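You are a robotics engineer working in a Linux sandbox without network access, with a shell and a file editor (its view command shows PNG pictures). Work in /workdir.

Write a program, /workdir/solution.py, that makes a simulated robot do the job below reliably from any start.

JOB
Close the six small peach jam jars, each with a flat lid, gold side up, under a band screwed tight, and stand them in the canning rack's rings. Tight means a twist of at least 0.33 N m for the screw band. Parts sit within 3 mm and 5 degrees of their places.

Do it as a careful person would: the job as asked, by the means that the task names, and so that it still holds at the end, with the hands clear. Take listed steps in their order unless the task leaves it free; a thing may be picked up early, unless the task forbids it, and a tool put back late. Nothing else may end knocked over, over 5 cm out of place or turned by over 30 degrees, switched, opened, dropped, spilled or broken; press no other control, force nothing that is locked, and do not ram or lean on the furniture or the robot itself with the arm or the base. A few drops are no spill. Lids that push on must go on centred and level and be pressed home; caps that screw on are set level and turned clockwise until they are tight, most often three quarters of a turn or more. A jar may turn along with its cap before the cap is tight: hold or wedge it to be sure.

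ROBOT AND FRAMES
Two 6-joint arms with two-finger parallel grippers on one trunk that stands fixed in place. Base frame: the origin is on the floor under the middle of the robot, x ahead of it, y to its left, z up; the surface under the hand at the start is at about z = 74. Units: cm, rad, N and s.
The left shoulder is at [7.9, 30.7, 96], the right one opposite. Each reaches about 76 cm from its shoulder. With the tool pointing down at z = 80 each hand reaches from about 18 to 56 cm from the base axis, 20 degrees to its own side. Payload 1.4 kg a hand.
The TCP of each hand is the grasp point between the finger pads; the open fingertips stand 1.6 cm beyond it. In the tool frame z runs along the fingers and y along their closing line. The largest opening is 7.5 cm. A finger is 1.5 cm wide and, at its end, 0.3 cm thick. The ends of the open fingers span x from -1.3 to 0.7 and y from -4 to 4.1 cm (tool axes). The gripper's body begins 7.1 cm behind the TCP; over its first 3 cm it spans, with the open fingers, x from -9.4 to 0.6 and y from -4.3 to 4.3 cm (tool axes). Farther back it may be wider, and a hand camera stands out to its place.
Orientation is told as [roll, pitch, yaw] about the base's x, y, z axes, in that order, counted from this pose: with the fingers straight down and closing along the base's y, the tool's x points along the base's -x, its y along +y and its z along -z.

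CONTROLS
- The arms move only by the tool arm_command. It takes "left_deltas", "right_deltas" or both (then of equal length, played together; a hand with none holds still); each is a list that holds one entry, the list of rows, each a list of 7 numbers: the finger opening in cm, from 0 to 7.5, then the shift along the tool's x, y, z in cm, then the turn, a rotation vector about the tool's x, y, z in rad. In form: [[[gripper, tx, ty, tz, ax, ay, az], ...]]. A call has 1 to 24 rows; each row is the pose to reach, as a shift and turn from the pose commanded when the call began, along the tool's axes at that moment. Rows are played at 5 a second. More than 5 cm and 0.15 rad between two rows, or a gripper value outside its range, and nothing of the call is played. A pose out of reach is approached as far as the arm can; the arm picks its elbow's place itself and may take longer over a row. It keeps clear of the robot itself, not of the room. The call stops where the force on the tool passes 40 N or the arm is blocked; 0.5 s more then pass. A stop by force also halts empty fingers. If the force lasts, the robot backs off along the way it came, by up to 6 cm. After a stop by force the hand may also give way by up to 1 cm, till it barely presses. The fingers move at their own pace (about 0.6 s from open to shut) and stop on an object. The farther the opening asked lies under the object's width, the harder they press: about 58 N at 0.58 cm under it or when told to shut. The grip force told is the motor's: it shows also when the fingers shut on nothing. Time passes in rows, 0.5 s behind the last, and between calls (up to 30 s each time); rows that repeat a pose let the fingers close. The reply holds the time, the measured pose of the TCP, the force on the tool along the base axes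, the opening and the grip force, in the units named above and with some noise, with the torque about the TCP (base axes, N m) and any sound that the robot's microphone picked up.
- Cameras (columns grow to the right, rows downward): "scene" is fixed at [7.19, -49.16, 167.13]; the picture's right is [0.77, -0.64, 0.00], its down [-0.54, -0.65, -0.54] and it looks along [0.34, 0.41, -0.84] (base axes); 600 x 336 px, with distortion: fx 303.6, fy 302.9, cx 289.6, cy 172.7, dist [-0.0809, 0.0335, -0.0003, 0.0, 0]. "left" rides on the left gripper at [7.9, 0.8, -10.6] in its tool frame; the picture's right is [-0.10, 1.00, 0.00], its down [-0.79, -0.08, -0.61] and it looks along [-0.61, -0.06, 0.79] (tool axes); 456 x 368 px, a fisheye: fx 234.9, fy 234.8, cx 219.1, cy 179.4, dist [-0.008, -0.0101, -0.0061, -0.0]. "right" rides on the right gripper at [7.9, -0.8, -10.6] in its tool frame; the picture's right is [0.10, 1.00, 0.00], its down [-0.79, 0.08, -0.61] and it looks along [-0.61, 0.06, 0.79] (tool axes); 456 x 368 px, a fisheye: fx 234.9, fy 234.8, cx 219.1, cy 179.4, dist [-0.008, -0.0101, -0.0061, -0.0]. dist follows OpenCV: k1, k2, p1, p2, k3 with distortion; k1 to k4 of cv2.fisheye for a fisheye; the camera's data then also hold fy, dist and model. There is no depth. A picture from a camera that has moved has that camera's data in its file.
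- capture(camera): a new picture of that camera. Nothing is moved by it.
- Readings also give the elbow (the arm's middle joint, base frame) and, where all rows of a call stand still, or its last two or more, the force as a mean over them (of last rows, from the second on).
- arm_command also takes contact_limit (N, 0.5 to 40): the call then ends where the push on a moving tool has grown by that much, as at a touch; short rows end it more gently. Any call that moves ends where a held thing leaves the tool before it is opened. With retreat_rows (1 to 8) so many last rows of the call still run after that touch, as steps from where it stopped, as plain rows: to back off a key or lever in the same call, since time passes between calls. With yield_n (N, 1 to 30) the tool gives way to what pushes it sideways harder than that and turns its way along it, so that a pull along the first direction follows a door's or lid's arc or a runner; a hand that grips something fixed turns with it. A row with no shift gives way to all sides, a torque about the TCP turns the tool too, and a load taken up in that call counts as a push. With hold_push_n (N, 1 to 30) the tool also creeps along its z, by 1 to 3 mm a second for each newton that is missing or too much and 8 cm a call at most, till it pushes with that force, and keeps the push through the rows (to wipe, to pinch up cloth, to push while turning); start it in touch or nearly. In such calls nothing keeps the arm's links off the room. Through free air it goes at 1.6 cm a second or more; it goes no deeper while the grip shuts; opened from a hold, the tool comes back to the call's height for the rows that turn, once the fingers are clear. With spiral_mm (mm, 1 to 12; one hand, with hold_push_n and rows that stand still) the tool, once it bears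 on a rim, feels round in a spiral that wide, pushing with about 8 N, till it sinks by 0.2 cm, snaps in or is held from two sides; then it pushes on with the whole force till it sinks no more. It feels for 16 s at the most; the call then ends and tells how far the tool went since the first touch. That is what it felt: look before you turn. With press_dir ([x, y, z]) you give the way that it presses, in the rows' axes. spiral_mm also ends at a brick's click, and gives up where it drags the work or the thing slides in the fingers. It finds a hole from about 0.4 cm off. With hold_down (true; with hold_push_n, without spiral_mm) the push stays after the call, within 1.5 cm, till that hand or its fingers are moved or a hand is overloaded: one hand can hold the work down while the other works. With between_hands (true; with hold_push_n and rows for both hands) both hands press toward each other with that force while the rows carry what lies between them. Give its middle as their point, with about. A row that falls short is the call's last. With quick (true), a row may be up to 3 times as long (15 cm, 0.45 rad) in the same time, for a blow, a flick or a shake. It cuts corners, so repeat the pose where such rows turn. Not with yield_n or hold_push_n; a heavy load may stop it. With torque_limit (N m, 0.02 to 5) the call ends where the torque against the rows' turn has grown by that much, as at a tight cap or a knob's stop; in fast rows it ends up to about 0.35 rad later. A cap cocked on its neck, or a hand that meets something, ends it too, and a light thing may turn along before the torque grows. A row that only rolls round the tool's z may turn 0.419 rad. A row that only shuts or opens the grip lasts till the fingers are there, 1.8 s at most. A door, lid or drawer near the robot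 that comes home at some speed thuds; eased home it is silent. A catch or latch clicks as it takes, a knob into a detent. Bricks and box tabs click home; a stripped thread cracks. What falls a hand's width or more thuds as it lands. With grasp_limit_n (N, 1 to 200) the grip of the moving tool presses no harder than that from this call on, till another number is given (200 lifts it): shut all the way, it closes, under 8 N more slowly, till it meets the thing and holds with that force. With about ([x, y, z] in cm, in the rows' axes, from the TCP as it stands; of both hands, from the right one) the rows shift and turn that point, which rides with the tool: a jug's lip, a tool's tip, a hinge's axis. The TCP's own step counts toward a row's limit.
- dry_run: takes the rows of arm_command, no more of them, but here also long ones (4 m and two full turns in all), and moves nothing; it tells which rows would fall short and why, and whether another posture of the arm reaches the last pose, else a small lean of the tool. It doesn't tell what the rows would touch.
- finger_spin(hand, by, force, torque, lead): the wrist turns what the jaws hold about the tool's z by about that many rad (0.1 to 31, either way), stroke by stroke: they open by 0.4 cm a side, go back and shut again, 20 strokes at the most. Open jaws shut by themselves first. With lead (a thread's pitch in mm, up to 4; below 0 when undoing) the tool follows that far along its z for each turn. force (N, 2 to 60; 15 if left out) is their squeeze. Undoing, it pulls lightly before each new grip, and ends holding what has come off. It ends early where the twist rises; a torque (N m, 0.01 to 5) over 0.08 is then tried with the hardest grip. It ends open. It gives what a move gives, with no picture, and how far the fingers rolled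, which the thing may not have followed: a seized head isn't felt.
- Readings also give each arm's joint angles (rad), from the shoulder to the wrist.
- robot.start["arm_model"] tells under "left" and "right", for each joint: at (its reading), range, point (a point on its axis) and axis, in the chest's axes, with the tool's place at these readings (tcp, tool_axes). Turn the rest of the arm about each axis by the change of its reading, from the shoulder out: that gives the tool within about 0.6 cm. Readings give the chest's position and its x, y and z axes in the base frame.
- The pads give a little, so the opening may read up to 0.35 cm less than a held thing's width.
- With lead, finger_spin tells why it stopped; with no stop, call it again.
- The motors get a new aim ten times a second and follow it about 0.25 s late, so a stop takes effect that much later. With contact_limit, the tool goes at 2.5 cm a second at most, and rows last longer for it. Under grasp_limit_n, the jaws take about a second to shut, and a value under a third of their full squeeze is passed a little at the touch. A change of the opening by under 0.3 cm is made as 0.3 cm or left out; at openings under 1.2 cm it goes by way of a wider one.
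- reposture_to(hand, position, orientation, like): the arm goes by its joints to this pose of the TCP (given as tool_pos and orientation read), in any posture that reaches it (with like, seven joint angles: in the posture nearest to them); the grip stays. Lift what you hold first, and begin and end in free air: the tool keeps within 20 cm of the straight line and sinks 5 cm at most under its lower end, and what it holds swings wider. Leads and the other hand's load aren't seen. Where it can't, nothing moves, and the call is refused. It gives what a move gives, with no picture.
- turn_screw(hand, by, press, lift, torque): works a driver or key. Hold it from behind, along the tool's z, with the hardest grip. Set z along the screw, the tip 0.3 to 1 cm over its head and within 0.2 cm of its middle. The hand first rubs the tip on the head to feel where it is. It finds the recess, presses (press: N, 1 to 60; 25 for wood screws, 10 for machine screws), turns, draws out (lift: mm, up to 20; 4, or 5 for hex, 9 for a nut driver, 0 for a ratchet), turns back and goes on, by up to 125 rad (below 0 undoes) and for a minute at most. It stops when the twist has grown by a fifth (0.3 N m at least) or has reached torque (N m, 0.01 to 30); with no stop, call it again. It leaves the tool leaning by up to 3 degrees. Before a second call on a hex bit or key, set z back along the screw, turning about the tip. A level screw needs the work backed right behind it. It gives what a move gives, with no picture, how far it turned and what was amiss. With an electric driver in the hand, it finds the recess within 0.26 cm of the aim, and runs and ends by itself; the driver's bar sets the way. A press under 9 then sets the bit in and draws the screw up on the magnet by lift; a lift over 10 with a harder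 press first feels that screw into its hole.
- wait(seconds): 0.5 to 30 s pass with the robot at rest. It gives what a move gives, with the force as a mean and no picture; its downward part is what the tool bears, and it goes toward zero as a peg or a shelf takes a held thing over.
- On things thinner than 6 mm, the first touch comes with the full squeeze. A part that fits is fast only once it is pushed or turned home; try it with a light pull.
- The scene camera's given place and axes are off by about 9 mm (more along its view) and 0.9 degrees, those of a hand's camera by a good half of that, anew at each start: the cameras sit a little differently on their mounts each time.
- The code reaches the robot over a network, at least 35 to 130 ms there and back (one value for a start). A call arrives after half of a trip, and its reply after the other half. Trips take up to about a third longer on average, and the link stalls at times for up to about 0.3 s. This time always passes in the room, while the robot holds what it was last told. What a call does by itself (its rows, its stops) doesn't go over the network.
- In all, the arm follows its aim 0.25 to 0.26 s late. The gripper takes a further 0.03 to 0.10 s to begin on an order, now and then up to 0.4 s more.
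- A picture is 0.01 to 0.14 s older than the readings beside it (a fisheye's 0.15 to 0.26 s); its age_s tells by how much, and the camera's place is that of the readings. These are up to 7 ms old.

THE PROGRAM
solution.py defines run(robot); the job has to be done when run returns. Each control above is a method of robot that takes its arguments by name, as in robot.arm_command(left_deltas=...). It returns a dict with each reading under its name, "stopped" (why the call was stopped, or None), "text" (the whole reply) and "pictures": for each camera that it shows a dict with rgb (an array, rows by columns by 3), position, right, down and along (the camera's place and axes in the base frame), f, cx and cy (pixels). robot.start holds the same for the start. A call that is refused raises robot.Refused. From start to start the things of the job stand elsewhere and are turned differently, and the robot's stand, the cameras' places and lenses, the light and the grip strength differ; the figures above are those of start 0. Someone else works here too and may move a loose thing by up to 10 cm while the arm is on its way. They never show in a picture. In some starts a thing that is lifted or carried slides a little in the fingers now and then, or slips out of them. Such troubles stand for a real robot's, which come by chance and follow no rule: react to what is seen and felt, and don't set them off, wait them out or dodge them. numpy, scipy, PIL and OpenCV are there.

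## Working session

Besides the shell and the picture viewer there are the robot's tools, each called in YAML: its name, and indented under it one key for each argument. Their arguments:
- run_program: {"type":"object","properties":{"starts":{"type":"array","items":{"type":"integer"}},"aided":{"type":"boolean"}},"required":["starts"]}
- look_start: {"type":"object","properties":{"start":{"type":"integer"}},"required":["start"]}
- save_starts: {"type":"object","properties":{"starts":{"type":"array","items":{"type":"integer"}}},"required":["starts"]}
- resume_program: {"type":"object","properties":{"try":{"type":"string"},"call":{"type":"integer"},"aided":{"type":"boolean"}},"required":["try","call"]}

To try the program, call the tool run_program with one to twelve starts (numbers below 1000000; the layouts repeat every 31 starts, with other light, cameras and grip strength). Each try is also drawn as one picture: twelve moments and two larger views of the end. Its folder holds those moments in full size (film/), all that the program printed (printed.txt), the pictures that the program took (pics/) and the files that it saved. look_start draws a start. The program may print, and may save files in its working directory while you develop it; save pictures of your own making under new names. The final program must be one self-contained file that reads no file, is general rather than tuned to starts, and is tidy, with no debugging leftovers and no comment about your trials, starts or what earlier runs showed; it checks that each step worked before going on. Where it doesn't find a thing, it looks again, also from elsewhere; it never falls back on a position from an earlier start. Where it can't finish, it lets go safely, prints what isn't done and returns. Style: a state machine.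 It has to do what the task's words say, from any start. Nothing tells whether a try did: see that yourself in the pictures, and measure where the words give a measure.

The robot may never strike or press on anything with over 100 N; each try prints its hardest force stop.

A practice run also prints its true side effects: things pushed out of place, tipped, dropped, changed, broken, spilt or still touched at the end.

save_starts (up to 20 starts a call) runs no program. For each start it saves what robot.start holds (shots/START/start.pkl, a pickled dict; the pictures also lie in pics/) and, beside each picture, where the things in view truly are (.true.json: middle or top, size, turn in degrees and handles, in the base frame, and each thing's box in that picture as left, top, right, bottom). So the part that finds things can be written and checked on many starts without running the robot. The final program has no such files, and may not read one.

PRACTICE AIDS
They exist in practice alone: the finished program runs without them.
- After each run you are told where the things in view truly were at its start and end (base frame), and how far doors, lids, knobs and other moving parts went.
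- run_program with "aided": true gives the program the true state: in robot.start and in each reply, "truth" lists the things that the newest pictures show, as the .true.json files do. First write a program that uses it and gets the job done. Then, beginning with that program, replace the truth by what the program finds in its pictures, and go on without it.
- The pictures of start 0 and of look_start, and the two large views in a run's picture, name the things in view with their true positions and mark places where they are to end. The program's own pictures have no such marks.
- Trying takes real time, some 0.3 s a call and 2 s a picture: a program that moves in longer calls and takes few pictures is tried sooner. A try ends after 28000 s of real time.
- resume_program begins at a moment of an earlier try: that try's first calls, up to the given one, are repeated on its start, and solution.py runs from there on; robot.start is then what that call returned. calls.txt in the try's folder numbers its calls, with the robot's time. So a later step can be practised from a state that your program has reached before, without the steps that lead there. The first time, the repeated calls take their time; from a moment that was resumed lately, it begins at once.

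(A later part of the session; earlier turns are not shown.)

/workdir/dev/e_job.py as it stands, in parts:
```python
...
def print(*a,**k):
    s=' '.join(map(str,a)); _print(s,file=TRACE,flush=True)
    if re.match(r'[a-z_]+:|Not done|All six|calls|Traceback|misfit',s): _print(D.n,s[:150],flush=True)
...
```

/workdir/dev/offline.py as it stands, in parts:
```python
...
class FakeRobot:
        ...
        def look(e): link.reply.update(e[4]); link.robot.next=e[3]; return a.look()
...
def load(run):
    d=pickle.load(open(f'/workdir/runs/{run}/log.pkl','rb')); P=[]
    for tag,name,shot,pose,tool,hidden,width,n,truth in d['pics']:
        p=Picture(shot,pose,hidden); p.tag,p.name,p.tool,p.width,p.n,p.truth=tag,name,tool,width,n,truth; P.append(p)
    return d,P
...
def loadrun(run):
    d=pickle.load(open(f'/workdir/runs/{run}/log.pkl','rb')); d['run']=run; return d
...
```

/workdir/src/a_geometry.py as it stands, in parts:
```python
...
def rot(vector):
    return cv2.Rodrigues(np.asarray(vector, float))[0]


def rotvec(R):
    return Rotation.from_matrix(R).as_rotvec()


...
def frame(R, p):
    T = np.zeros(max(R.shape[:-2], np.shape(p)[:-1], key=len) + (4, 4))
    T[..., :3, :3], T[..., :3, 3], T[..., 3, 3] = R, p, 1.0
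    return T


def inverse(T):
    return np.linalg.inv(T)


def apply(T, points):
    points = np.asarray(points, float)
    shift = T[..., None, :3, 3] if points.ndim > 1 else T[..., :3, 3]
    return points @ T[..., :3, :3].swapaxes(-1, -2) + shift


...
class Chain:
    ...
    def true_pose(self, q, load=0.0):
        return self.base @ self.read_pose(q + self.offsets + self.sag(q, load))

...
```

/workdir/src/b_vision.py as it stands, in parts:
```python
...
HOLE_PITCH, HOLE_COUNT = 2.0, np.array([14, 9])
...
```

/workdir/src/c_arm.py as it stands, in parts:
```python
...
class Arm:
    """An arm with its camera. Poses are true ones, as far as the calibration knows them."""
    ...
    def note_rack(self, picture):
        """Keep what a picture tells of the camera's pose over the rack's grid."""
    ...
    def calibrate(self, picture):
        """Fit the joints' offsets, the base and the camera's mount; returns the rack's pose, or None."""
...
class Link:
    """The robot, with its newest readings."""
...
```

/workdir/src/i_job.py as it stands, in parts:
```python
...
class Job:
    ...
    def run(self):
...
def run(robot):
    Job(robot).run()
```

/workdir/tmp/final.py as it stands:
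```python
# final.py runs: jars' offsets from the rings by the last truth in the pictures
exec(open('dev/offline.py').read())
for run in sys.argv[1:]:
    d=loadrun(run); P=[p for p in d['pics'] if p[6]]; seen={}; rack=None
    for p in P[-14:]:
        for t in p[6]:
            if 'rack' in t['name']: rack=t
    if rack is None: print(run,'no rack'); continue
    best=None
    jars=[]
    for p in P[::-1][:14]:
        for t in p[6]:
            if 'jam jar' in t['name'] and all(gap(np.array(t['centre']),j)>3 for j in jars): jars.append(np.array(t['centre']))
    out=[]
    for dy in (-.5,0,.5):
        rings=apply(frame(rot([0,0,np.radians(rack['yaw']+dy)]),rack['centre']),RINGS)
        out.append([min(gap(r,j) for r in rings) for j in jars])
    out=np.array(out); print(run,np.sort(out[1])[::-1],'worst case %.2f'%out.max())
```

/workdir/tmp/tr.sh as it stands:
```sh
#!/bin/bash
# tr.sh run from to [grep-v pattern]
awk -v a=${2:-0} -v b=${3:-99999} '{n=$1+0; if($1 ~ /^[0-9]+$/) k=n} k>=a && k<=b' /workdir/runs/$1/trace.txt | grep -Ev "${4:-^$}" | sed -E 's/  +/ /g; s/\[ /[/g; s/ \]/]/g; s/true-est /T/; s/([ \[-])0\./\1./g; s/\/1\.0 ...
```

```bash
cd /workdir && tmp/tr.sh 048_start13 1040 1411 | cut -c1-200 | head -150
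```

```text
 1042 last_loo JAR d[-.42 .12 .29] s0.82 T[.63 -.49 -.28]
 1050 grasp [53.47 61.44 74.28] F[.7 -.3 .3] M[.1 .01 -.01] w6.58
 1052 lift [53.38 61.28 76.33] F[-.3 .2 -4.9] M[-.02 .07 .02] w6.58
 1067 release [25.06 -34.78 74.78] F[-.4 2.6 3.9] M[-.21 .15 .01] w6.57
1070 PUT_LID right lid [45.55 -7.87 75.8] lean .15 .0 > [25.06 -34.78 83.65] .0
 1074 locate LID d[.28 .53 -.14] s0.79 T[-.42 -.31 .14]
 1079 last_loo LID d[.07 -.26 -.03] s0.89 T[-.49 -.05 .17]
 1089 grasp [45.86 -7.52 75.63] F[.8 .5 .5] M[-.03 -.01 .] w6.53
 1090 lift [45.95 -7.53 77.91] F[.1 .1 -.4] M[-.02 .01 -.04] w6.53
 1091 check_ho LID d[.11 .02 -.04] s0.87/0.95 T[-.52 -.23 .21]
 1093 locate JAR d[.44 .35 -.] s0.63 T[-.63 .35 .]
 1093 check_ho LID d[-.05 .01 .04] s0.89/0.95 T[-.63 .33 -.07]
 1100 hover_over [25.69 -34.5 84.66] F[5.6 -1.6 4.3] M[.33 1.22 .14] w6.53
 1101 jam [. . .] T[-.63 .35 .]
 1102 TOUCH lay_lid [-.35 -.02 -.69] F[6.5 -2.1 6.2] M[.33 1.37 .14] w6.53
 1103 release [25.75 -34.51 84.68] F[6.5 -2.1 6.2] M[.33 1.37 .14] w6.53
 1106 lay_lid F[. -.2 -.2] M[-.03 -.02 -.01] w7.5
 1108 locate LID d[-.12 .02 -.05] s0.81 T[-.61 .34 -.]
1108 PUT_BAND left band [30.53 66.66 74.] lean .90 .5 > [25.38 -34.42 83.3] -.25
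 1111 locate BAND d[-.15 .08 .32] s0.71 
 1114 last_loo BAND d[.17 -.01 -.06] s0.72 
 1120 grasp [30.56 66.73 74.26] F[.2 -.1 -.6] M[.03 . .01] w7.06
 1121 lift [30.48 66.69 76.61] F[. -.1 -.5] M[. -.02 .] w7.06
 1122 check_ho BAND d[.5 -.29 -.03] s0.49/0.84 
 1126 locate LID_ON_JAR d[-.67 -1.57 -.05] s0.70/0.99 T[.16 1.9 .05]
 1128 locate LID_ON_JAR d[-.21 -.23 .02] s0.57 T[-.3 .56 -.02]
 1130 locate LID_ON_JAR d[.27 -1.5 -.05] s0.57 T[-.79 1.83 .05]
put_band: the jar with a lid is not where it was
1130 RECOVER 
 1138 release [30.64 66.96 74.43] F[-.3 -1.1 1.5] M[-.04 .06 -.02] w7.06
1141 SURVEY 
 {'open jar': 1, 'jar with a lid': 1, 'closed jar': 4, 'lid': 1, 'band': 2} ledge 18.6
1169 PUT_BAND left band [30.6 67.17 74.] lean .90 .5 > [25.05 -34.11 83.3] -.25
 1171 locate BAND d[-.08 -.04 .32] s0.75 
 1174 last_loo BAND d[.27 -.04 -.05] s0.70 
 1180 grasp [30.61 67.1 74.27] F[.5 .2 -.2] M[.02 . .04] w7.06
 1181 lift [30.66 66.98 76.62] F[-.2 -1. -.9] M[.02 .01 .] w7.06
 1182 check_ho BAND d[.35 -1.19 .1] s0.47/0.84 
 1186 locate LID_ON_JAR d[-.32 -2.02 -.03] s0.72/0.99 T[.13 2.05 .03]
 1188 locate LID_ON_JAR d[.17 -.61 -.] s0.63 T[-.35 .64 .]
 1188 check_ho BAND d[.54 -.78 -.1] s0.52/0.81 
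 1195 hover_over [25.24 -34.79 84.59] F[-.1 -.7 2.2] M[-.04 .02 -.02] w7.06
 1199 TOUCH seat_band [-.92 -.04 -.18] F[-1.2 3.9 6.1] M[.2 .07 -.02] w7.06
 [1200] stopped: stopped in row 4 (left hand): the arm was blocked; the commanded pose is now the measured one
put_band: stopped in row 4 (left hand): the arm was blocked; the commanded pose is now the measured one
1200 RECOVER 
 1211 release [30.91 67.42 74.56] F[.6 -.7 1.] M[.01 .02 -.02] w7.06
1214 SURVEY 
 {'open jar': 1, 'jar with a lid': 1, 'closed jar': 4, 'lid': 1, 'band': 2} ledge 18.6
1242 PUT_BAND left band [30.78 67.5 74.] lean .90 .5 > [25.13 -34.05 83.3] -.25
 1244 locate BAND d[-.08 -.08 .33] s0.78 
 1247 last_loo BAND d[.07 -.07 .] s0.74 
 1253 grasp [30.8 67.35 74.34] F[.5 .2 -.1] M[-.04 -.01 .] w7.06
 1254 lift [30.79 67.34 76.65] F[.6 1. -.5] M[.02 -.04 -.01] w7.06
 1255 check_ho BAND d[.38 -1.03 .02] s0.42/0.85 
 1259 locate LID_ON_JAR d[-.38 -1.98 -.02] s0.72/0.99 T[.12 1.96 .02]
 1261 locate LID_ON_JAR d[.05 -.47 .04] s0.56 T[-.31 .44 -.04]
 1263 locate LID_ON_JAR d[.58 -1.72 -.05] s0.57 T[-.84 1.69 .05]
put_band: the jar with a lid is not where it was
1263 RECOVER 
 1271 release [30.89 67.66 74.58] F[-.1 -.8 1.] M[-.02 . -.01] w7.05
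1274 SURVEY 
 {'open jar': 1, 'jar with a lid': 1, 'closed jar': 4, 'lid': 1, 'band': 2} ledge 18.6
1302 PUT_BAND left band [30.85 67.9 74.] lean .90 .25 > [25.06 -34.02 83.3] -.25
 1304 locate BAND d[-.09 -.07 .31] s0.73 
 1307 last_loo BAND d[.13 .02 -.02] s0.78 
 1314 grasp [30.97 67.81 74.28] F[-.4 -.4 -.2] M[.02 -.01 .] w7.22
 1315 lift [30.93 67.93 76.7] F[-1. .6 -1.] M[. . .01] w7.22
 1316 check_ho BAND d[-.56 -1.87 .14] s0.58/0.68 
 1320 locate LID_ON_JAR d[-.18 -.94 .13] s0.64 T[-.01 .88 -.13]
 1320 check_ho BAND d[-.18 -.72 -.02] s0.87/0.75 
 1327 hover_over [24.89 -35.08 84.55] F[-.2 -1.1 .6] M[-.01 -.03 .] w7.22
put_band: the left arm cannot press there
1331 RECOVER 
 1350 release [30.94 68.01 74.49] F[-.8 -.6 1.9] M[-.13 .04 .] w7.22
1353 SURVEY 
 {'open jar': 1, 'jar with a lid': 1, 'closed jar': 4, 'lid': 1, 'band': 2} ledge 18.6
1381 PUT_BAND left band [30.91 68.24 74.] lean .75 .0 > [25.49 -31.31 83.3] -.25
 1383 locate BAND d[.05 .04 .19] s0.83 
 1386 last_loo BAND d[.07 -.33 .21] s0.75 
 1392 grasp [30.99 67.98 74.4] F[.6 -.3 .5] M[.02 . .01] w7.16
 1393 lift [30.98 67.85 76.75] F[.2 .3 -.8] M[.01 .01 .04] w7.16
 1394 check_ho BAND d[.06 .03 .08] s0.71/0.79 
 1398 locate LID_ON_JAR d[-.32 -.61 -.02] s0.50 T[-1.73 2.86 .02]
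 1400 locate LID_ON_JAR d[.44 -1.12 -.04] s0.64/0.97 T[-2.5 3.37 .04]
 1400 check_ho BAND d[-.02 .01 -.03] s0.75/0.79 
 1407 hover_over [25.92 -32.57 84.74] F[.1 -2.8 4.4] M[.04 .13 -.02] w7.16
 1410 TOUCH seat_band [-1.09 .04 -.79] F[.1 -.3 5.9] M[-.01 .16 .] w7.16
 [1411] stopped: stopped in row 3 (left hand): the arm was blocked; the commanded pose is now the measured one
put_band: stopped in row 3 (left hand): the arm was blocked; the commanded pose is now the measured one
1411 RECOVER 
calls 1411 setbacks 7 cpu 84
```

```bash
cd /workdir && cat src/c_arm.py src/f_survey.py
```

```text
# ---------------------------------------------------------------- one arm

OPEN = 7.5
BASE_PITCH = -0.015      # the arms' feet usually stand tilted back by this much
FINGERTIPS = np.array([[0.63, -3.86, 1.12], [0.63, 3.86, 1.12]])    # their corners seen by the camera


class Setback(Exception):
    """A step did not work; the state machine looks again and decides anew."""


def strides(poses, speed, turn):
    """How many rows it takes from each pose to the next, at up to speed cm and turn rad a row."""
    steps = np.diff(poses, axis=0)
    return np.maximum(np.linalg.norm(steps[:, :3, 3], axis=1) / speed,
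                      np.linalg.norm(steps[:, :3, :3], axis=(1, 2)) / np.sqrt(2) / turn) + 1e-6


def paced(way, speed):
    """Rows along a way (the pose for each share of it) that start and end gently, at up to speed cm a row."""
    cruise = int(np.ceil(6 * strides(way(np.linspace(0, 1, 7)), speed, 0.125).max()))
    paces = np.array([0.3, 0.7] + [1.0] * (cruise - 2) + [0.7, 0.3] if cruise > 1 else [0.6, 0.4])
    return way(np.cumsum(paces) / paces.sum())


def line(A, B, speed):
    return paced(lambda share: between(A, B, share), speed)


class Arm:
    """An arm with its camera. Poses are true ones, as far as the calibration knows them."""

    def __init__(self, link, name):
        self.link, self.name = link, name
        start = link.reply
        self.chain = Chain(start["arm_model"][name], frame(np.array(start["chest axes"]).T, start["chest position"]))
        self.mount = self.read_mount = inverse(self.read_pose) @ Picture(start["pictures"][name]).read_pose
        self.hidden = None              # the pixels that the hand itself covers
        self.opening = OPEN
        self.load = 0.0                 # N, the weight that the hand bears
        self.aim = None                 # the commanded pose, while the hand presses
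        self.hold = None
        self.rack_views, self.greys = [], []

    def reading(self, what):
        return self.link.reply[f"{self.name}_{what}"]

    @property
    def read_pose(self):
        R = Rotation.from_euler("xyz", self.reading("orientation")).as_matrix()
        return frame(R @ TOOL_DOWN, self.reading("tool_pos"))

    @property
    def joints(self):
        return self.chain.read_joints(self.read_pose)

    @property
    def pose(self):
        return self.chain.true_pose(self.joints, self.load)

    @property
    def width(self):
        return self.reading("finger_gap")

    @property
    def force(self):
        """What the hand feels beside its load."""
        return self.reading("contact_force") + self.load * Z

    @property
    def touches(self):
        return self.force[2] > 5.5 or np.linalg.norm(self.force) > 12.0

    @property
    def held_pose(self):
        return self.pose @ self.hold.in_tool

    @property
    def unburdened(self):
        """Whether a lifted jar still stands on something, as its missing weight tells."""
        return self.load > 0 and self.force[2] > 2.4 and self.held_pose[2, 3] < TABLE + 5.5

    def can_halt(self, poses, hold):
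        """Whether the arm can stand still with this load: the robot takes too long a lag for a blockage."""
        return self.chain.give(poses, hold.thing.kind.weight) < 4.0

    def look(self):
        time.sleep(0.5)                 # pictures are older than the readings, so the arm must have come to rest
        picture = Picture(self.link.call("capture", camera=self.name)["pictures"][self.name], hidden=self.hidden)
        picture.joints = self.chain.read_joints(picture.read_pose @ inverse(self.read_mount))
        picture.tool = self.chain.true_pose(picture.joints, self.load)
        picture.pose = picture.tool @ self.mount
        return picture

    def sweep(self, A, B, speed):
        """Rows from A to B on which all joints move evenly."""
        chain = self.chain
        a, b = chain.read_joints(inverse(chain.base) @ np.array([A, B]))
        return paced(lambda share: chain.base @ chain.read_pose(a + np.outer(share, b - a)), speed)

    def play(self, poses, push=None, twist=0.0, load=None, **limit):
        """Follow the poses row by row; tells whether the given limit ended the move.

        The soft joints are aimed beyond the poses, so that they bear the load (N) and the fingertips press
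        straight down with push (N, one number or one for each pose) and twist clockwise (N m)."""
        chain, poses = self.chain, np.array(poses)
        if not chain.reaches(poses, margin=-0.1, bend=0.02).all():
            raise Setback(f"a pose is out of the {self.name} arm's reach")
        origin = chain.aim(self.joints, -self.load) if self.aim is None else self.aim
        loads = np.interp(np.arange(len(poses)), [-1, min(3, len(poses) - 1)],
                          [self.load, self.load if load is None else load])
        aims = chain.aim(chain.true_joints(poses, loads), (0.0 if push is None else push) - loads, twist)
        aims = np.array([origin, *aims])
        counts = np.ceil(strides(aims, 4.5, 0.14))
        aims = np.vstack([between(A, B, np.arange(1, n + 1) / n) for A, B, n in zip(aims, aims[1:], counts)])
        self.aim, self.load = None, loads[-1]
        for first in range(0, len(aims), 24):
            part = aims[first:first + 24]
            steps = inverse(origin) @ part
            if self.rows(np.c_[steps[:, :3, 3], rotvec(steps[:, :3, :3])], **limit):
                return True
            if push is not None and "out of reach" in self.link.reply["text"]:
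                raise Setback(f"the {self.name} arm cannot press there")
            origin = part[-1]
        if np.linalg.norm((self.pose - poses[-1])[:3, 3]) > (4.0 if "out of reach" in self.link.reply["text"] else 7.0):
            raise Setback(f"the {self.name} arm has fallen short")
        self.aim = None if push is None else origin
        return False

    def rows(self, rows, **options):
        rows = [[float(v) for v in (self.opening, *row)] for row in rows]
        reply = self.link.call("arm_command", **{f"{self.name}_deltas": [rows]}, **options)
        stopped = reply["stopped"]
        if stopped and not ("torque_limit" in options and "torque" in stopped):
            raise Setback(stopped)
        return bool(stopped)

    def move(self, goal, speed=1.0, **options):
        """Go straight to the goal and come to rest there."""
        self.play([*line(self.pose, goal, speed), goal, goal], **options)

    def rise(self, height):
        """Go up, and in toward the shoulder as far as a stretched arm needs to."""
        heading = about("z", self.chain.heading_to(self.pose[:3, 3]))[:, 0]
        goals = shifted(self.pose, height * Z - np.outer([0.0, 0.7, 1.4, 2.1], heading))
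        goal = next(iter(goals[self.chain.bend(goals) > 0.45]), goals[-1])
        for _ in range(3):
            self.move(goal)
            if self.pose[2, 3] > goal[2, 3] - 1.0:
                break

    def is_at(self, goal, within):
        """Whether the hand, or the foot of what it holds, is this near the goal: forward, sideways and up."""
        point = np.zeros(3) if self.hold is None else self.hold.in_tool[:3, 3]
        error = np.array([np.cross(goal[:3, 1], Z), goal[:3, 1], Z]) @ apply(goal - self.pose, point)
        return np.all(np.abs(error) < within) and np.linalg.norm(rotvec(goal[:3, :3] @ self.pose[:3, :3].T)) < 0.015

    def settle(self, goal, within, tries=4):
        """Creep to the goal until the hand is there, or touches something."""
        for _ in range(tries):
            if self.is_at(goal, within) or self.touches:
                break
            self.move(goal)

    def descend(self, goal, step):
        """Go straight down in short steps, each of which mends the drift of the last; tells whether the way was free."""
        height = self.pose[2, 3] - goal[2, 3]
        for rest in np.linspace(height, 0, max(int(np.ceil(height / step)), 1) + 1)[1:]:
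            self.move(raised(goal, rest), 0.6)
            if self.touches:
                return False
        return True

    def relax(self):
        """Stop pressing."""
        if self.aim is not None:
            self.play([self.pose] * 2, push=0.0)
            self.aim = None
        for _ in range(5):
            if self.force[2] > 5.5:
                self.rise(0.5)

    def grip(self, opening, force=200):
        self.opening = opening
        self.rows(np.zeros((2, 6)), grasp_limit_n=force)

    # ---- calibration on the rack's grid of holes

    def note_rack(self, picture):
        """Keep what a picture tells of the camera's pose over the rack's grid."""
        self.greys.append(picture.bright)
        found = find_holes(picture)
        if found is None:
            return None
        pixels, cells, turn = found
        holes = np.c_[cells * HOLE_PITCH, np.zeros(len(cells))]
        R = rot([0, 0, turn])
        guess = inverse(frame(R, np.mean(picture.on_plane(pixels, PLATE) - holes @ R.T, axis=0))) @ picture.pose

        def moved(x):
            return guess @ frame(rot(x[3:]), x[:3])

        fit = least_squares(lambda x: (picture.image_of(apply(inverse(moved(x)), holes)) - pixels).ravel(),
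                            np.zeros(6), loss="soft_l1", f_scale=0.3)
        if np.median(np.abs(fit.fun)) > 0.25:
            return None
        camera = moved(fit.x)
        self.rack_views.append((picture.joints, camera, holes))
        return apply(picture.pose @ inverse(camera), holes)

    def calibrate(self, picture):
        """Fit the joints' offsets, the base and the camera's mount; returns the rack's pose, or None."""
        grey = np.median(self.greys, axis=0)
        tips = find_fingertips(grey, picture.image_of(apply(inverse(self.read_mount), FINGERTIPS)))
        chain, views = self.chain, self.rack_views
        joints, cameras = (np.array([view[k] for view in views]) for k in (0, 1))
        prior = np.r_[np.radians([0.3, 0.4, 2.5, 2.0, 2.5]), [0.5] * 3, [0.007] * 3, 0.6, 0.004, 0.008, 9, 9, 1]
        first = chain.true_pose(views[0][0]) @ self.mount @ inverse(views[0][1])
        first = frame(rot([0, 0, rotvec(first[:3, :3])[2]]), [*first[:2, 3], PLATE])

        def adopt(x):
            chain.offsets = np.r_[0.0, x[:5]]
            self.mount = frame(rot(x[8:11]) @ self.read_mount[:3, :3], self.read_mount[:3, 3] + x[5:8])
            R = rot([x[12], x[13] + BASE_PITCH, 0])
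            chain.base = frame(R, chain.shoulder - R @ chain.shoulder + x[11] * Z)
            return frame(rot([0, 0, x[16]]) @ first[:3, :3], first[:3, 3] + [x[14], x[15], 0])

        def align(grid):
            """For each view, the whole steps and quarter turns that lay its holes on the common grid."""
            shifts = []
            for q, camera, holes in views:
                seen = inverse(grid) @ chain.true_pose(q) @ self.mount @ inverse(camera)
                R = rot([0, 0, np.round(rotvec(seen[:3, :3])[2] / (np.pi / 2)) * np.pi / 2])
                middle = holes.mean(axis=0)
                steps = np.round((apply(seen, middle) - R @ middle) / HOLE_PITCH) * [1, 1, 0]
                shifts.append(frame(R, steps * HOLE_PITCH))
            return shifts

        def errors(x, shifts, trust):
            grid = adopt(x)
            E = inverse(chain.true_pose(joints)) @ grid @ np.array(shifts) @ cameras @ inverse(self.mount)
            misses = np.c_[trust * E[:, :3, 3] / 0.06, rotvec(E[:, :3, :3]) / 0.002].ravel()
            fingers = (picture.image_of(apply(inverse(self.mount), FINGERTIPS)) - tips).ravel() / 0.25
            return np.concatenate([misses, fingers, x / prior])

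        x = np.zeros(len(prior))
        for trust in (0.0, 0.3, 1.0):
            shifts = align(adopt(x))
            fit = least_squares(errors, x, args=(shifts, trust), loss="soft_l1", f_scale=2, x_scale=prior, max_nfev=12)
            x = fit.x
        self.misfit = float(np.sqrt(np.mean(fit.fun[:-len(prior)] ** 2)))
        self.hidden = gripper_mask(grey, tips)
        grid = adopt(x)
        rack = rack_in_grid(np.vstack([apply(shift, view[2]) for view, shift in zip(views, shifts)]))
        return None if rack is None or self.misfit > 2.5 else grid @ rack


def gripper_mask(grey, tips):
    """The pixels that the open hand hides, from the median of its pictures."""
    u, v = np.round(tips.mean(axis=0)).astype(int)
    level = (np.median(grey[v + 130:v + 170, u - 40:u + 40]) + np.median(grey[v - 60:v + 40, u - 30:u + 30])) / 2
    dark = grey < level
    dark[:int(tips[:, 1].min()) - 4] = False
    dark[v + 135:] = True
    _, labels = cv2.connectedComponents(dark.astype(np.uint8))
    return cv2.dilate((labels == labels[-1, u]).astype(np.uint8), np.ones((5, 5), np.uint8)) > 0


def rack_in_grid(holes):
    """The rack's pose in a grid of which these holes were seen, or None if they leave it open."""
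    cells = np.round(holes[:, :2] / HOLE_PITCH).astype(int)
    options = []
    for size, turn in ((HOLE_COUNT, 0.0), (HOLE_COUNT[::-1], np.pi / 2)):
        middle = np.median(cells, axis=0).astype(int) - size // 2
        for step in np.ndindex(13, 13):
            low = middle + np.array(step) - 6
            inside = np.all((cells >= low) & (cells < low + size), axis=1).sum()
            options.append((inside, *(low + (size - 1) / 2) * HOLE_PITCH, turn))
    (count, x, y, turn), (second, *_) = sorted(options, reverse=True)[:2]
    return frame(rot([0, 0, turn]), [x, y, 0]) if count >= second + 3 and count > 0.9 * len(cells) else None


class Link:
    """The robot, with its newest readings."""

    def __init__(self, robot):
        self.robot, self.reply = robot, dict(robot.start)

    def call(self, control, **arguments):
        try:
            reply = getattr(self.robot, control)(**arguments)
        except self.robot.Refused as refusal:
            raise Setback(f"{control} was refused: {refusal}") from None
        self.reply.update(reply)
        return reply


# ---------------------------------------------------------------- moving about and looking round

CLEAR = TABLE + 17.0                        # the hand is above everything from this height on
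RACK_GUESSES = ((45, 8), (38, 8), (52, 8), (45, 22), (45, -6))
RACK_VIEWS = ((0.15, -0.7, 36), (0.3, -1.4, 32), (0.7, -0.6, 37), (0.8, 0.1, 35),      # lean, spin, distance
              (0.6, 0.9, 33), (0.3, 1.4, 34), (0.0, 0.6, 31), (0.1, 0.0, 29))
OVERVIEWS = {"left": ((-18, 30, 0.0), (-18, 40, 1.2), (6, -6, 0.0), (-2, 10, 1.2), (-2, 30, 1.2), (14, 30, 1.2),
                      (6, 40, 1.2), (-2, 30, -1.2), (-2, 50, -1.2), (-18, 50, -1.2)),   # x and y from the rack, spin
             "right": ((-10, -40, -1.2), (-18, -40, 0.0), (-10, -30, 0.0), (-18, -10, 0.0), (0, -12, 1.2),
                       (-2, -30, 1.2), (-10, -40, 1.2))}


def view_of(arm, target, distance, lean=0.0, spin=0.0):
    """A pose in free air, near the one wished for, from which the camera sees the target."""
    heading = arm.chain.heading_to(target)
    for more in sorted(np.arange(-0.48, 0.9, 0.08), key=abs):
        R = tool_axes(heading, lean + more, spin)
        T = frame(R, target - R @ (SIGHT * distance + arm.mount[:3, 3]))
        T = raised(T, max(0.0, CLEAR - min(T[2, 3], apply(T, arm.mount[:3, 3])[2])))
        if arm.chain.reaches(T, margin=0.12) and arm.chain.bend(T) < 2.5 and arm.chain.distance_to(T[:3, 3]) > 21:
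            return T
    return None


def try_to_go(scene, arm, goal):
    for find in [] if goal is None else [scene.route] if arm.hold is None else [scene.low_route, scene.route]:
        rows = find(arm, arm.pose, goal, arm.hold)
        if rows is not None:
            follow(arm, rows)
            return True
    return False


def follow(arm, rows):
    """Follow a way. Before a jar is raised over anything, make sure that it has not slid down on to the table."""
    load, halts = 0.0 if arm.hold is None else arm.hold.thing.kind.weight, []
    if load:
        low = (rows @ arm.hold.in_tool)[:, 2, 3] < TABLE + 3.0
        halts = [n + 1 for n in np.flatnonzero(low[:-1] & ~low[1:] & arm.can_halt(rows[:-1], arm.hold)) if n > 3]
    for part in np.split(rows, halts):
        arm.play([*part, part[-1]], load=load)
        if arm.unburdened:
            raise Setback("the jar has slid down in the fingers")


def go(scene, arm, goal):
    if not try_to_go(scene, arm, goal):
        raise Setback(f"the {arm.name} arm finds no free way")


def home_of(arm):
    """Out of the other arm's way, high over its own side."""
    heading, place = (0.6, [28.0, 45.0]) if arm.name == "left" else (-0.9, [23.0, -52.0])
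    return frame(tool_axes(heading, 0.2), [*place, CLEAR + 6])


def is_home(arm):
    return np.linalg.norm(arm.pose[:3, 3] - home_of(arm)[:3, 3]) < 2.0


def go_home(scene, arm):
    if not is_home(arm):
        go(scene, arm, home_of(arm))


def survey_rack(scene, arm):
    """Calibrate the arm on the rack's holes; returns the rack's pose as this arm knows it."""
    for x, y in RACK_GUESSES:
        if try_to_go(scene, arm, view_of(arm, np.array([x, y, PLATE]), 38, 0.3)):
            holes = arm.note_rack(arm.look())
            if holes is not None:
                break
    else:
        raise Setback("the rack is not to be seen")
    for sweep in range(4):
        for lean, spin, distance in RACK_VIEWS:
            middle = (holes.min(axis=0) + holes.max(axis=0)) / 2
            if try_to_go(scene, arm, view_of(arm, middle, distance + 2 * sweep, lean, spin * (1 - 0.2 * sweep))):
                picture = arm.look()
                more = arm.note_rack(picture)
                holes = holes if more is None else np.vstack([holes, more])
        rack = arm.calibrate(picture) if len(arm.rack_views) >= 8 else None
        if rack is not None:
            return rack
    raise Setback(f"the {arm.name} arm could not be calibrated")


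def calibrate_arms(scene, arms):
    """Calibrate both arms and give them one frame; returns the rack's pose in it."""
    racks = []
    for arm in arms:
        racks.append(survey_rack(scene, arm))
        go_home(scene, arm)
    if racks[0][:3, 0] @ racks[1][:3, 0] < 0:
        racks[1] = turned(racks[1], about("z", np.pi))
    rack = between(*racks, 0.5)
    for arm, own in zip(arms, racks):
        arm.chain.base = rack @ inverse(own) @ arm.chain.base
    return rack


def measure_ledge(scene, arms):
    reaches = []
    for arm, y in zip(arms, (18.0, -8.0)):
        go(scene, arm, view_of(arm, np.array([26.0, y, TABLE]), 36))
        reaches.append(find_ledge(arm.look()))
        go_home(scene, arm)
    return max(reaches)


def overview(scene, arm, sweep):
    """Pictures of the arm's side of the table, and of where missing jars were; each sweep takes them from other sides."""
    targets = [(np.array([max(scene.rack[0, 3] + x, 27.0), scene.rack[1, 3] + y, TABLE]), spin)
               for x, y, spin in OVERVIEWS[arm.name]]
    targets += [(jar.place + 4.0 * Z, 0.0) for jar in scene.lost if arm.chain.distance_to(jar.place) < 62]
    pictures = []
    for target, spin in targets:
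        view = view_of(arm, target, 36, 0.0, (spin, -spin or 0.9, -0.9 * (spin == 0))[sweep])
        if view is not None and scene.allows(arm, view[None, None], margin=1.0)[0] and try_to_go(scene, arm, view):
            pictures.append(arm.look())
    go_home(scene, arm)
    return pictures
```

```bash
cd /workdir && python3 tmp/final.py $(cd runs; ls -d 048_*) 2>&1 | tail -30; cat dev/offline.py
```

```text
048_start12 [0.21 0.19 0.17 0.15 0.08 0.02] worst case 0.26
048_start13 [35.98 11.51  0.24  0.1   0.1   0.03] worst case 36.06
048_start19 [0.21 0.19 0.18 0.15 0.1  0.07] worst case 0.30
048_start33 [0.31 0.29 0.17 0.16 0.13 0.11] worst case 0.40
048_start34 [0.27 0.25 0.21 0.11 0.1  0.1 ] worst case 0.35
048_start35 [0.27 0.2  0.18 0.12 0.1  0.03] worst case 0.37
048_start36 [0.21 0.19 0.15 0.04 0.04 0.02] worst case 0.25
048_start37 [0.17 0.13 0.13 0.04 0.04 0.04] worst case 0.26
048_start40 [0.3  0.15 0.14 0.11 0.1  0.05] worst case 0.40
048_start42 [0.21 0.12 0.1  0.09 0.05 0.02] worst case 0.26
048_start43 [0.21 0.14 0.12 0.08 0.08 0.04] worst case 0.30
048_start44 [0.19 0.14 0.12 0.07 0.03 0.03] worst case 0.23
import pickle,sys,glob,json,time
for f in sorted(glob.glob('/workdir/src/[a-y]_*.py')): exec(compile(open(f).read(),f,'exec'))
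sys.path.insert(0,'/workdir/tmp'); from mont import mont
np.set_printoptions(linewidth=200,suppress=True,precision=2)
class FakeRobot:
    Refused=KeyError
    def __init__(s,start): s.start=start
    def capture(s,camera): return {'pictures':{camera:s.next}}
def old_log(s,n=99):
    log=pickle.load(open(f'/workdir/runs/004_start{s}/log.pkl','rb')); link=Link(FakeRobot(log[0][1])); arms={h:Arm(link,h) for h in ("left","right")}; out={}; racks={}
    for h,a in arms.items():
        E=[e for e in log if e[0]=='pic' and e[1]==h and e[2]=='rack']
        def look(e): link.reply.update(e[4]); link.robot.next=e[3]; return a.look()
        for e in E[:n]: p=look(e); a.note_rack(p)
        racks[h]=a.calibrate(p); out[h]=[look(e) for e in E]
    return log[0][1]['truth'],arms,out,racks
def draw(p,shape,pose,im,s):
    pts,_=contour(p,shape,pose)
    for u in p.project(apply(pose,pts)): cv2.circle(im,tuple(np.round((u+.5)*s-.5).astype(int).tolist()),1,(255,0,0),-1)

def load(run):
    d=pickle.load(open(f'/workdir/runs/{run}/log.pkl','rb')); P=[]
    for tag,name,shot,pose,tool,hidden,width,n,truth in d['pics']:
        p=Picture(shot,pose,hidden); p.tag,p.name,p.tool,p.width,p.n,p.truth=tag,name,tool,width,n,truth; P.append(p)
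    return d,P
def crop(p,point,size=70,s=4,im=None):
    u=p.project(point); im=cv2.resize(p.rgb[...,::-1],None,fx=s,fy=s,interpolation=cv2.INTER_CUBIC) if im is None else im
    return cv2.getRectSubPix(im,(2*size*s,2*size*s),((u+.5)*s).tolist())
def truth_of(s):
    c=pickle.load(open(f'/workdir/cache/{s}.pkl','rb')); rack=c['rack']; T=c['start']['truth']
    t=[t for t in T if 'rack' in t['name']][0]; yaw=np.radians(t['yaw']); a=rotvec(rack[:3,:3])[2]; yw=a+((yaw-a+np.pi/2)%np.pi-np.pi/2)
    M=rack@inverse(frame(rot([0,0,yw]),[*t['centre'][:2],PLATE]))
    return rack,M,{k:[apply(M,[*t['centre'][:2],t['foot_top_z'][0]]) for t in T if n in t['name']] for k,n in (('jar','jam jar'),('lid','lid'),('band','band'))}
def loadrun(run):
    d=pickle.load(open(f'/workdir/runs/{run}/log.pkl','rb')); d['run']=run; return d
def pic(d,n):
    "picture of call n of a Job run"
    _,name,who,pose,tool,width,truth=[p for p in d['pics'] if p[0]==n][0]
    k=sorted((x for x in glob.glob(f"/workdir/runs/{d['run']}/pics/*_*.json") if 'true' not in x),key=lambda x:int(x.split('/')[-1].split('_')[0])); f=k[[p[0] for p in d['pics']].index(n)-len(d['pics'])]
    shot=json.load(open(f)); shot['rgb']=cv2.imread(f[:-4]+'png')[...,::-1].copy()
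    p=Picture(shot,pose,d['hidden'][name]); p.tool,p.who,p.name,p.truth,p.n=tool,who,name,truth,n; return p
def show(p,items=(),s=2,box=None):
    im=cv2.resize(p.rgb[...,::-1],None,fx=s,fy=s,interpolation=cv2.INTER_CUBIC)
    for shape,pose in items: draw(p,shape,pose if np.ndim(pose)==2 else upright(np.array(pose,float)),im,s)
    return im if box is None else im[box[1]*s:box[3]*s,box[0]*s:box[2]*s]
def truepos(d,p,key,near):
    L=[apply(d['M'],[*t['centre'][:2],t['foot_top_z'][0]]) for t in p.truth if key in t['name']]; return min(L,key=lambda c:gap(c,near))
def arms_of(run):
    d=loadrun(run); c=pickle.load(open(f"/workdir/cache/{run.split('start')[1]}.pkl",'rb')); link=Link(FakeRobot(c['start'])); A={h:Arm(link,h) for h in('left','right')}
    for h,a in A.items(): a.chain.offsets,a.chain.base,a.mount,a.hidden=c[h]
    return d,c,link,A
def job_at(run,n=None):
    "the Job as it was at checkpoint n"
    import io
    d=loadrun(run); c=pickle.load(open(f"/workdir/cache/{run.split('start')[1]}.pkl",'rb')); J=Job(FakeRobot(c['start']))
    n=max(k for k in d['chk'] if n is None or k<=n); G=globals()
    class U(pickle.Unpickler):
        def persistent_load(s,p): return KINDS[p[1]] if p[0]=='k' else J.arms[p[1]] if p[0]=='a' else G[p[1]]
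    J.state,b=d['chk'][n]; J.n=n
    J.scene,J.jar,J.move,J.involved,J.surveyed,J.setbacks,A=U(io.BytesIO(b)).load(); J.scene.__dict__.setdefault('lost',[]); J.planner=Planner(J.scene,*J.arms); J.calibrated=True
    for a,x in zip(J.arms,A): a.hold,a.opening,a.load,a.aim,a.chain.offsets,a.chain.base,a.mount=x; a.hidden=d['hidden'][a.name]
    def goto(k):
        e=[e for e in d['log'] if e[0]<=k]
        if e: J.left.link.reply.update(e[-1][3])
    J.goto=goto; goto(n); J.d=d
    return J
```

```bash
cd /workdir && cat > tmp/recal.py <<'EOF'
# recal.py run hand: redo the calibration offline, per-view residuals
exec(open('dev/offline.py').read())
def shots(d):
    k=sorted((x for x in glob.glob(f"/workdir/runs/{d['run']}/pics/*_*.json") if 'true' not in x),key=lambda x:int(x.split('/')[-1].split('_')[0]))
    k=k[-len(d['pics']):]
    for p,f in zip(d['pics'],k): yield p,f
def recal(run,hand,skip=()):
    d=loadrun(run); c=pickle.load(open(f"/workdir/cache/{run.split('start')[1]}.pkl",'rb')); link=Link(FakeRobot(c['start'])); a=Arm(link,hand); ns=[]
    _s=time.sleep; time.sleep=lambda x:None
    for p,f in shots(d):
        if p[1]!=hand or p[2]!='survey_rack' or p[0] in skip: continue
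        shot=json.load(open(f)); shot['rgb']=cv2.imread(f[:-4]+'png')[...,::-1].copy(); link.robot.next=shot
        P=a.look()
        if a.note_rack(P) is not None: ns.append(p[0])
    rack=a.calibrate(P); return d,a,rack,ns
def residuals(a,rack):
    out=[]
    for q,camera,holes in a.rack_views:
        grid=a.chain.true_pose(q)@a.mount@inverse(camera); seen=inverse(rack)@grid
        R=rot([0,0,np.round(rotvec(seen[:3,:3])[2]/(np.pi/2))*np.pi/2]); m=holes.mean(0); off=(HOLE_COUNT-1)/2*HOLE_PITCH
        t=apply(seen,m)-R@m; t[:2]=np.round((t[:2]+off)/2)*2-off; t[2]=0
        E=inverse(a.chain.true_pose(q))@rack@frame(R,t)@camera@inverse(a.mount)
        out.append(np.r_[E[:3,3],np.degrees(rotvec(E[:3,:3]))])
    return np.array(out)
if __name__=='__main__':
    d,a,rack,ns=recal(sys.argv[1],sys.argv[2],[int(x) for x in sys.argv[3:]])
    print('misfit',a.misfit,'offsets',np.degrees(a.chain.offsets),'mount',a.mount[:3,3]-a.read_mount[:3,3],'rack',rack[:3,3])
    for n,r,v in zip(ns,residuals(a,rack),a.rack_views):
        e=[e for e in d['log'] if e[0]<=n][-1][3]
        print(n,r,'tool',a.chain.true_pose(v[0])[:3,3],len(v[2]),'F',np.array(e[a.name+'_contact_force']),'q',v[0])
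EOF
python3 tmp/recal.py 048_start13 right; python3 tmp/recal.py 048_start44 right; python3 tmp/recal.py 048_start35 right
```

```text
misfit 1.8542390223412668 offsets [ 0.   -0.03 -0.36 -6.74 -2.44 -1.15] mount [ 0.38 -0.13 -0.34] rack [37.18 10.87 74.72]
24 [ 0.06 -0.04  0.06  0.02 -0.    0.02] tool [ 40.17   3.37 100.61] 88 F [-0.4 -0.8 -0.2] q [ 0.78 -0.96  0.72 -0.08 -0.   -0.02]
26 [-0.01 -0.07  0.02  0.01  0.14  0.06] tool [30.98  6.14 97.34] 110 F [1.9 2.4 1.5] q [ 1.04 -1.02  0.93 -0.06 -0.01  0.64]
28 [ 0.09 -0.07  0.01 -0.02  0.1  -0.02] tool [30.82  4.45 93.34] 99 F [0.2 0.8 0.5] q [ 1.07 -1.29  1.55 -0.56 -0.03  1.29]
30 [ 0.05 -0.    0.   -0.07 -0.14  0.22] tool [24.81 -4.57 93.49] 45 F [-0.1 -0.2  0.1] q [ 1.05 -1.92  2.28 -1.07 -0.05  0.54]
32 [ 0.05  0.16 -0.06 -0.17 -0.25  0.14] tool [24.2  -4.34 93.66] 40 F [0.2 0.4 0.4] q [ 0.97 -1.98  2.35 -1.17 -0.02 -0.11]
34 [ 0.06  0.16  0.   -0.05 -0.03 -0.16] tool [27.68  0.23 93.02] 86 F [-1.9 -0.4 -0.7] q [ 0.86 -1.65  2.06 -1.02  0.05 -0.83]
36 [ 0.13  0.17 -0.05  0.09  0.05 -0.29] tool [31.48  5.33 94.36] 97 F [-2.3 -0.8 -1.2] q [ 0.85 -1.28  1.48 -0.51  0.03 -1.31]
38 [-0.02 -0.07 -0.    0.05  0.04 -0.01] tool [34.42  9.13 91.95] 92 F [-0.3 -0.2 -1.3] q [ 0.9  -0.72  0.63  0.01  0.01 -0.57]
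40 [ 0.06 -0.08 -0.01  0.12  0.01 -0.01] tool [34.3   9.19 91.7 ] 103 F [ 0.2  0.2 -0.3] q [ 0.96 -0.7   0.6  -0.    0.   -0.01]
misfit 1.0219173454290187 offsets [ 0.    0.08 -0.59 -6.62 -2.45 -0.9 ] mount [-0.01  0.32 -0.21] rack [37.14 10.86 74.72]
24 [ 0.06 -0.07  0.05 -0.03  0.03  0.01] tool [ 39.96   3.69 100.9 ] 80 F [-1.2 -1.  -0.3] q [ 0.79 -0.96  0.7  -0.06 -0.01 -0.01]
26 [-0.09 -0.03 -0.01 -0.01  0.15  0.05] tool [31.25  4.93 96.86] 94 F [1.2 0.7 0.5] q [ 1.02 -1.06  1.01 -0.09 -0.01  0.63]
28 [-0.03 -0.02  0.01  0.05  0.06  0.04] tool [30.39  3.38 93.51] 97 F [0.7 1.  0.4] q [ 1.07 -1.34  1.59 -0.56 -0.03  1.28]
30 [ 0.04 -0.06 -0.01 -0.21 -0.24  0.22] tool [24.48 -5.22 93.55] 31 F [ 1.2  0.1 -0.2] q [ 1.06 -1.96  2.31 -1.06 -0.06  0.53]
34 [ 0.12  0.09  0.   -0.09 -0.06 -0.09] tool [27.07 -0.37 93.06] 81 F [-0.9 -0.7 -1.4] q [ 0.86 -1.68  2.09 -1.02  0.05 -0.82]
36 [ 0.15  0.06 -0.03  0.04  0.04 -0.28] tool [30.71  5.57 94.31] 91 F [-0.7 -0.9  0.4] q [ 0.87 -1.29  1.49 -0.51  0.03 -1.31]
38 [-0.01 -0.11 -0.03  0.07 -0.01  0.01] tool [33.82  9.59 91.72] 90 F [-0.3 -1.3 -0.6] q [ 0.92 -0.73  0.64 -0.    0.01 -0.57]
40 [ 0.04 -0.1   0.03  0.11 -0.01  0.05] tool [33.35  9.71 91.62] 94 F [-1.7 -3.7 -1.6] q [ 0.98 -0.71  0.62 -0.01  0.   -0.01]
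misfit 1.2264240444345424 offsets [ 0.    0.13 -0.97  5.4   0.87  0.24] mount [-0.08 -0.09  0.11] rack [50.42 10.28 74.72]
24 [-0.03 -0.14 -0.02  0.05 -0.03  0.09] tool [36.33  0.48 99.12] 92 F [-1.2 -0.9 -0.8] q [ 0.78 -0.94  0.68 -0.05 -0.01 -0.02]
26 [-0.03 -0.08 -0.04  0.01  0.    0.13] tool [42.54  2.8  96.24] 91 F [ 0.4  0.7 -0.1] q [ 0.79 -0.92  0.8  -0.36 -0.03  0.65]
28 [ 0.01 -0.02 -0.05  0.1   0.06  0.13] tool [45.79  5.25 94.28] 88 F [-0.5 -1.8 -0.6] q [ 0.81 -0.73  0.56 -0.23 -0.03  1.32]
30 [-0.09  0.06 -0.   -0.17 -0.14 -0.08] tool [38.68 -0.52 92.63] 82 F [0.3 0.7 0.1] q [ 0.8  -1.31  1.58 -0.96 -0.04  0.56]
32 [ 0.    0.04  0.02 -0.23  0.03 -0.09] tool [38.11  0.24 90.68] 68 F [ 0.4  1.  -0.3] q [ 0.74 -1.34  1.74 -1.21 -0.01 -0.11]
34 [ 0.07  0.08  0.02 -0.01  0.03 -0.18] tool [41.92  3.93 93.69] 104 F [-2.9 -2.  -1.9] q [ 0.67 -1.08  1.21 -0.75  0.03 -0.86]
36 [ 0.24 -0.22  0.08  0.01 -0.04 -0.22] tool [44.71  6.55 96.41] 106 F [-2.4 -1.9 -1.4] q [ 0.66 -0.65  0.33 -0.07  0.04 -1.33]
38 [-0.   -0.13  0.05  0.07 -0.03  0.11] tool [44.89  5.58 92.93] 110 F [-2.8 -2.8 -1.2] q [ 0.69 -0.74  0.61 -0.37  0.01 -0.58]
40 [-0.02 -0.14 -0.02  0.05  0.1   0.16] tool [45.09  6.08 91.88] 101 F [-1.2 -0.6  0.2] q [ 0.74 -0.72  0.61 -0.42 -0.01 -0.01]
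```

```bash
cd /workdir && cat tmp/offs.py tmp/marks.py; python3 tmp/offs.py $(cd runs; ls -d 048_*) | tail -20
```

```text
import re,sys,numpy as np
np.set_printoptions(precision=2,suppress=True,linewidth=200)
A=[]
for run in sys.argv[1:]:
    L=open(f'runs/{run}/trace.txt').read().split('\n'); rows=[]; arm=None
    for i,l in enumerate(L):
        m=re.match(r'\d+ STAND_IN_RACK (\w+).* lean ([-\d.]+)',l)
        if m: arm=m.group(1)[0]
        m=re.search(r'(\d+) OFF \[(.*?)\] true-est \[(.*?)\]',l)
        if m:
            o,t=(np.array(m.group(k).split(),float)[:2] for k in (2,3)); rows.append((arm,o,t,'None' in L[i-1])); A.append([arm=='l',*o,*t])
    print(run,' '.join(f"{a}{'!' if n else ''}{np.hypot(*o):.2f}/{np.hypot(*t):.2f}" for a,o,t,n in rows),'bias',np.mean([t-o for _,o,t,_ in rows],0),'sd',np.std([t-o for _,o,t,_ in rows],0))
A=np.array(A)
for l in (1,0):
    B=A[A[:,0]==l]; print(l,len(B),'mean err',(B[:,3:]-B[:,1:3]).mean(0),'sd',(B[:,3:]-B[:,1:3]).std(0),'true mean',B[:,3:].mean(0),'sd',B[:,3:].std(0))
import sys; args=sys.argv[1:]
__name__='x'; exec(open('tmp/shapes.py').read())
name=args[0]; sh=globals()[name]; ims=[]
for spec in args[2:]:
    r,n0=spec.split(':')
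    for r,n,who,p,q,t,s0 in cases([r],name,[args[1]]):
        if n!=int(n0): continue
        f=fit_shape(p,sh,upright(q),12.0,0.2); pts,nr=contour(p,sh,f.pose); px=p.project(apply(f.pose,pts)); m,o,seen=find_edges(p,px,nr,9.0)
        im=show(p,[],4)
        for i,k in zip(*np.nonzero(m>0.15)):
            u=(px[i]+o[i,k]*nr[i]+.5)*4-.5; cv2.circle(im,tuple(np.round(u).astype(int).tolist()),2 if m[i,k]>.6 else 1,(255,0,0) if m[i,k]>.6 else (0,160,0),-1)
        [cv2.circle(im,tuple(np.round((u+.5)*4-.5).astype(int).tolist()),1,(0,0,255),-1) for u in px]; ims.append(cv2.getRectSubPix(im,(560,460),((px.mean(0)+.5)*4).tolist())); print(f.support,f.place-q)
cv2.imwrite("tmp/a.png",np.vstack([np.hstack(ims[i:i+2]) for i in range(0,len(ims),2)]))
048_start12 l0.09/0.15 l0.27/0.29 l0.01/0.02 r0.14/0.17 l0.15/0.18 l0.16/0.21 r0.04/0.08 bias [-0.03  0.04] sd [0.04 0.03]
048_start13 l0.49/0.88 l0.12/0.53 r0.15/0.48 r0.09/0.39 r0.42/0.38 r0.07/0.47 bias [-0.37  0.18] sd [0.04 0.06]
048_start19 r0.18/0.13 r0.02/0.08 r0.20/0.18 r0.10/0.21 l0.42/0.44 l0.17/0.16 r0.20/0.24 r0.04/0.10 r0.20/0.24 r0.16/0.19 r0.08/0.18 bias [-0.03 -0.03] sd [0.05 0.03]
048_start33 l0.50/0.51 l0.18/0.25 l0.14/0.31 l0.18/0.17 l0.14/0.17 l0.21/0.25 l0.11/0.16 l0.53/0.42 l0.15/0.29 l0.13/0.11 l0.24/0.10 l0.06/0.13 bias [0.05 0.01] sd [0.05 0.08]
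048_start34 l0.27/0.18 l0.14/0.25 l0.17/0.10 r0.38/0.40 r0.17/0.21 l0.39/0.32 l0.17/0.27 l0.06/0.10 r0.27/0.43 r!0.12/0.11 bias [0.05 0.01] sd [0.08 0.07]
048_start35 l0.24/0.32 l0.25/0.32 l0.09/0.20 l0.25/0.32 l0.17/0.27 l0.14/0.15 l0.34/0.30 l0.12/0.19 l0.15/0.24 l0.18/0.19 l0.08/0.12 l0.23/0.13 l0.28/0.21 l0.27/0.21 l0.11/0.10 bias [-0.07 -0.02] sd [0.06 0.06]
048_start36 l0.19/0.15 l0.02/0.04 r0.12/0.16 l0.24/0.16 l0.06/0.02 l0.16/0.18 l0.16/0.21 r0.22/0.28 r0.16/0.04 bias [-0.02 -0.03] sd [0.06 0.03]
048_start37 l0.20/0.22 l0.07/0.13 l0.20/0.20 l0.08/0.03 l0.09/0.04 l0.01/0.17 l0.11/0.13 l0.29/0.20 l0.06/0.04 bias [-0.   -0.03] sd [0.07 0.07]
048_start40 l0.27/0.39 l0.10/0.05 l0.59/0.57 l0.10/0.18 r0.22/0.23 r0.05/0.08 l0.11/0.28 l0.49/0.54 l0.11/0.08 r0.21/0.14 r0.06/0.14 bias [-0.02  0.02] sd [0.08 0.07]
048_start42 l0.48/0.50 l0.09/0.10 l0.18/0.20 l0.09/0.12 l0.08/0.01 l0.27/0.33 l0.12/0.21 l0.23/0.19 l0.07/0.05 l0.18/0.13 l0.14/0.09 bias [ 0.   -0.01] sd [0.03 0.06]
048_start43 l0.14/0.21 l0.06/0.12 r0.13/0.08 l0.09/0.13 r0.25/0.31 r0.06/0.08 r0.24/0.28 r0.04/0.04 bias [-0.01  0.05] sd [0.04 0.02]
048_start44 l0.14/0.12 r0.27/0.38 r0.20/0.04 r0.12/0.07 l0.29/0.29 l0.08/0.03 l0.13/0.03 l0.06/0.14 r0.14/0.19 bias [-0.07 -0.06] sd [0.04 0.07]
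1 83 mean err [-0.01  0.01] sd [0.09 0.08] true mean [-0.11  0.11] sd [0.17 0.11]
0 35 mean err [-0.08 -0.  ] sd [0.13 0.08] true mean [-0.17 -0.01] sd [0.15 0.1 ]
```

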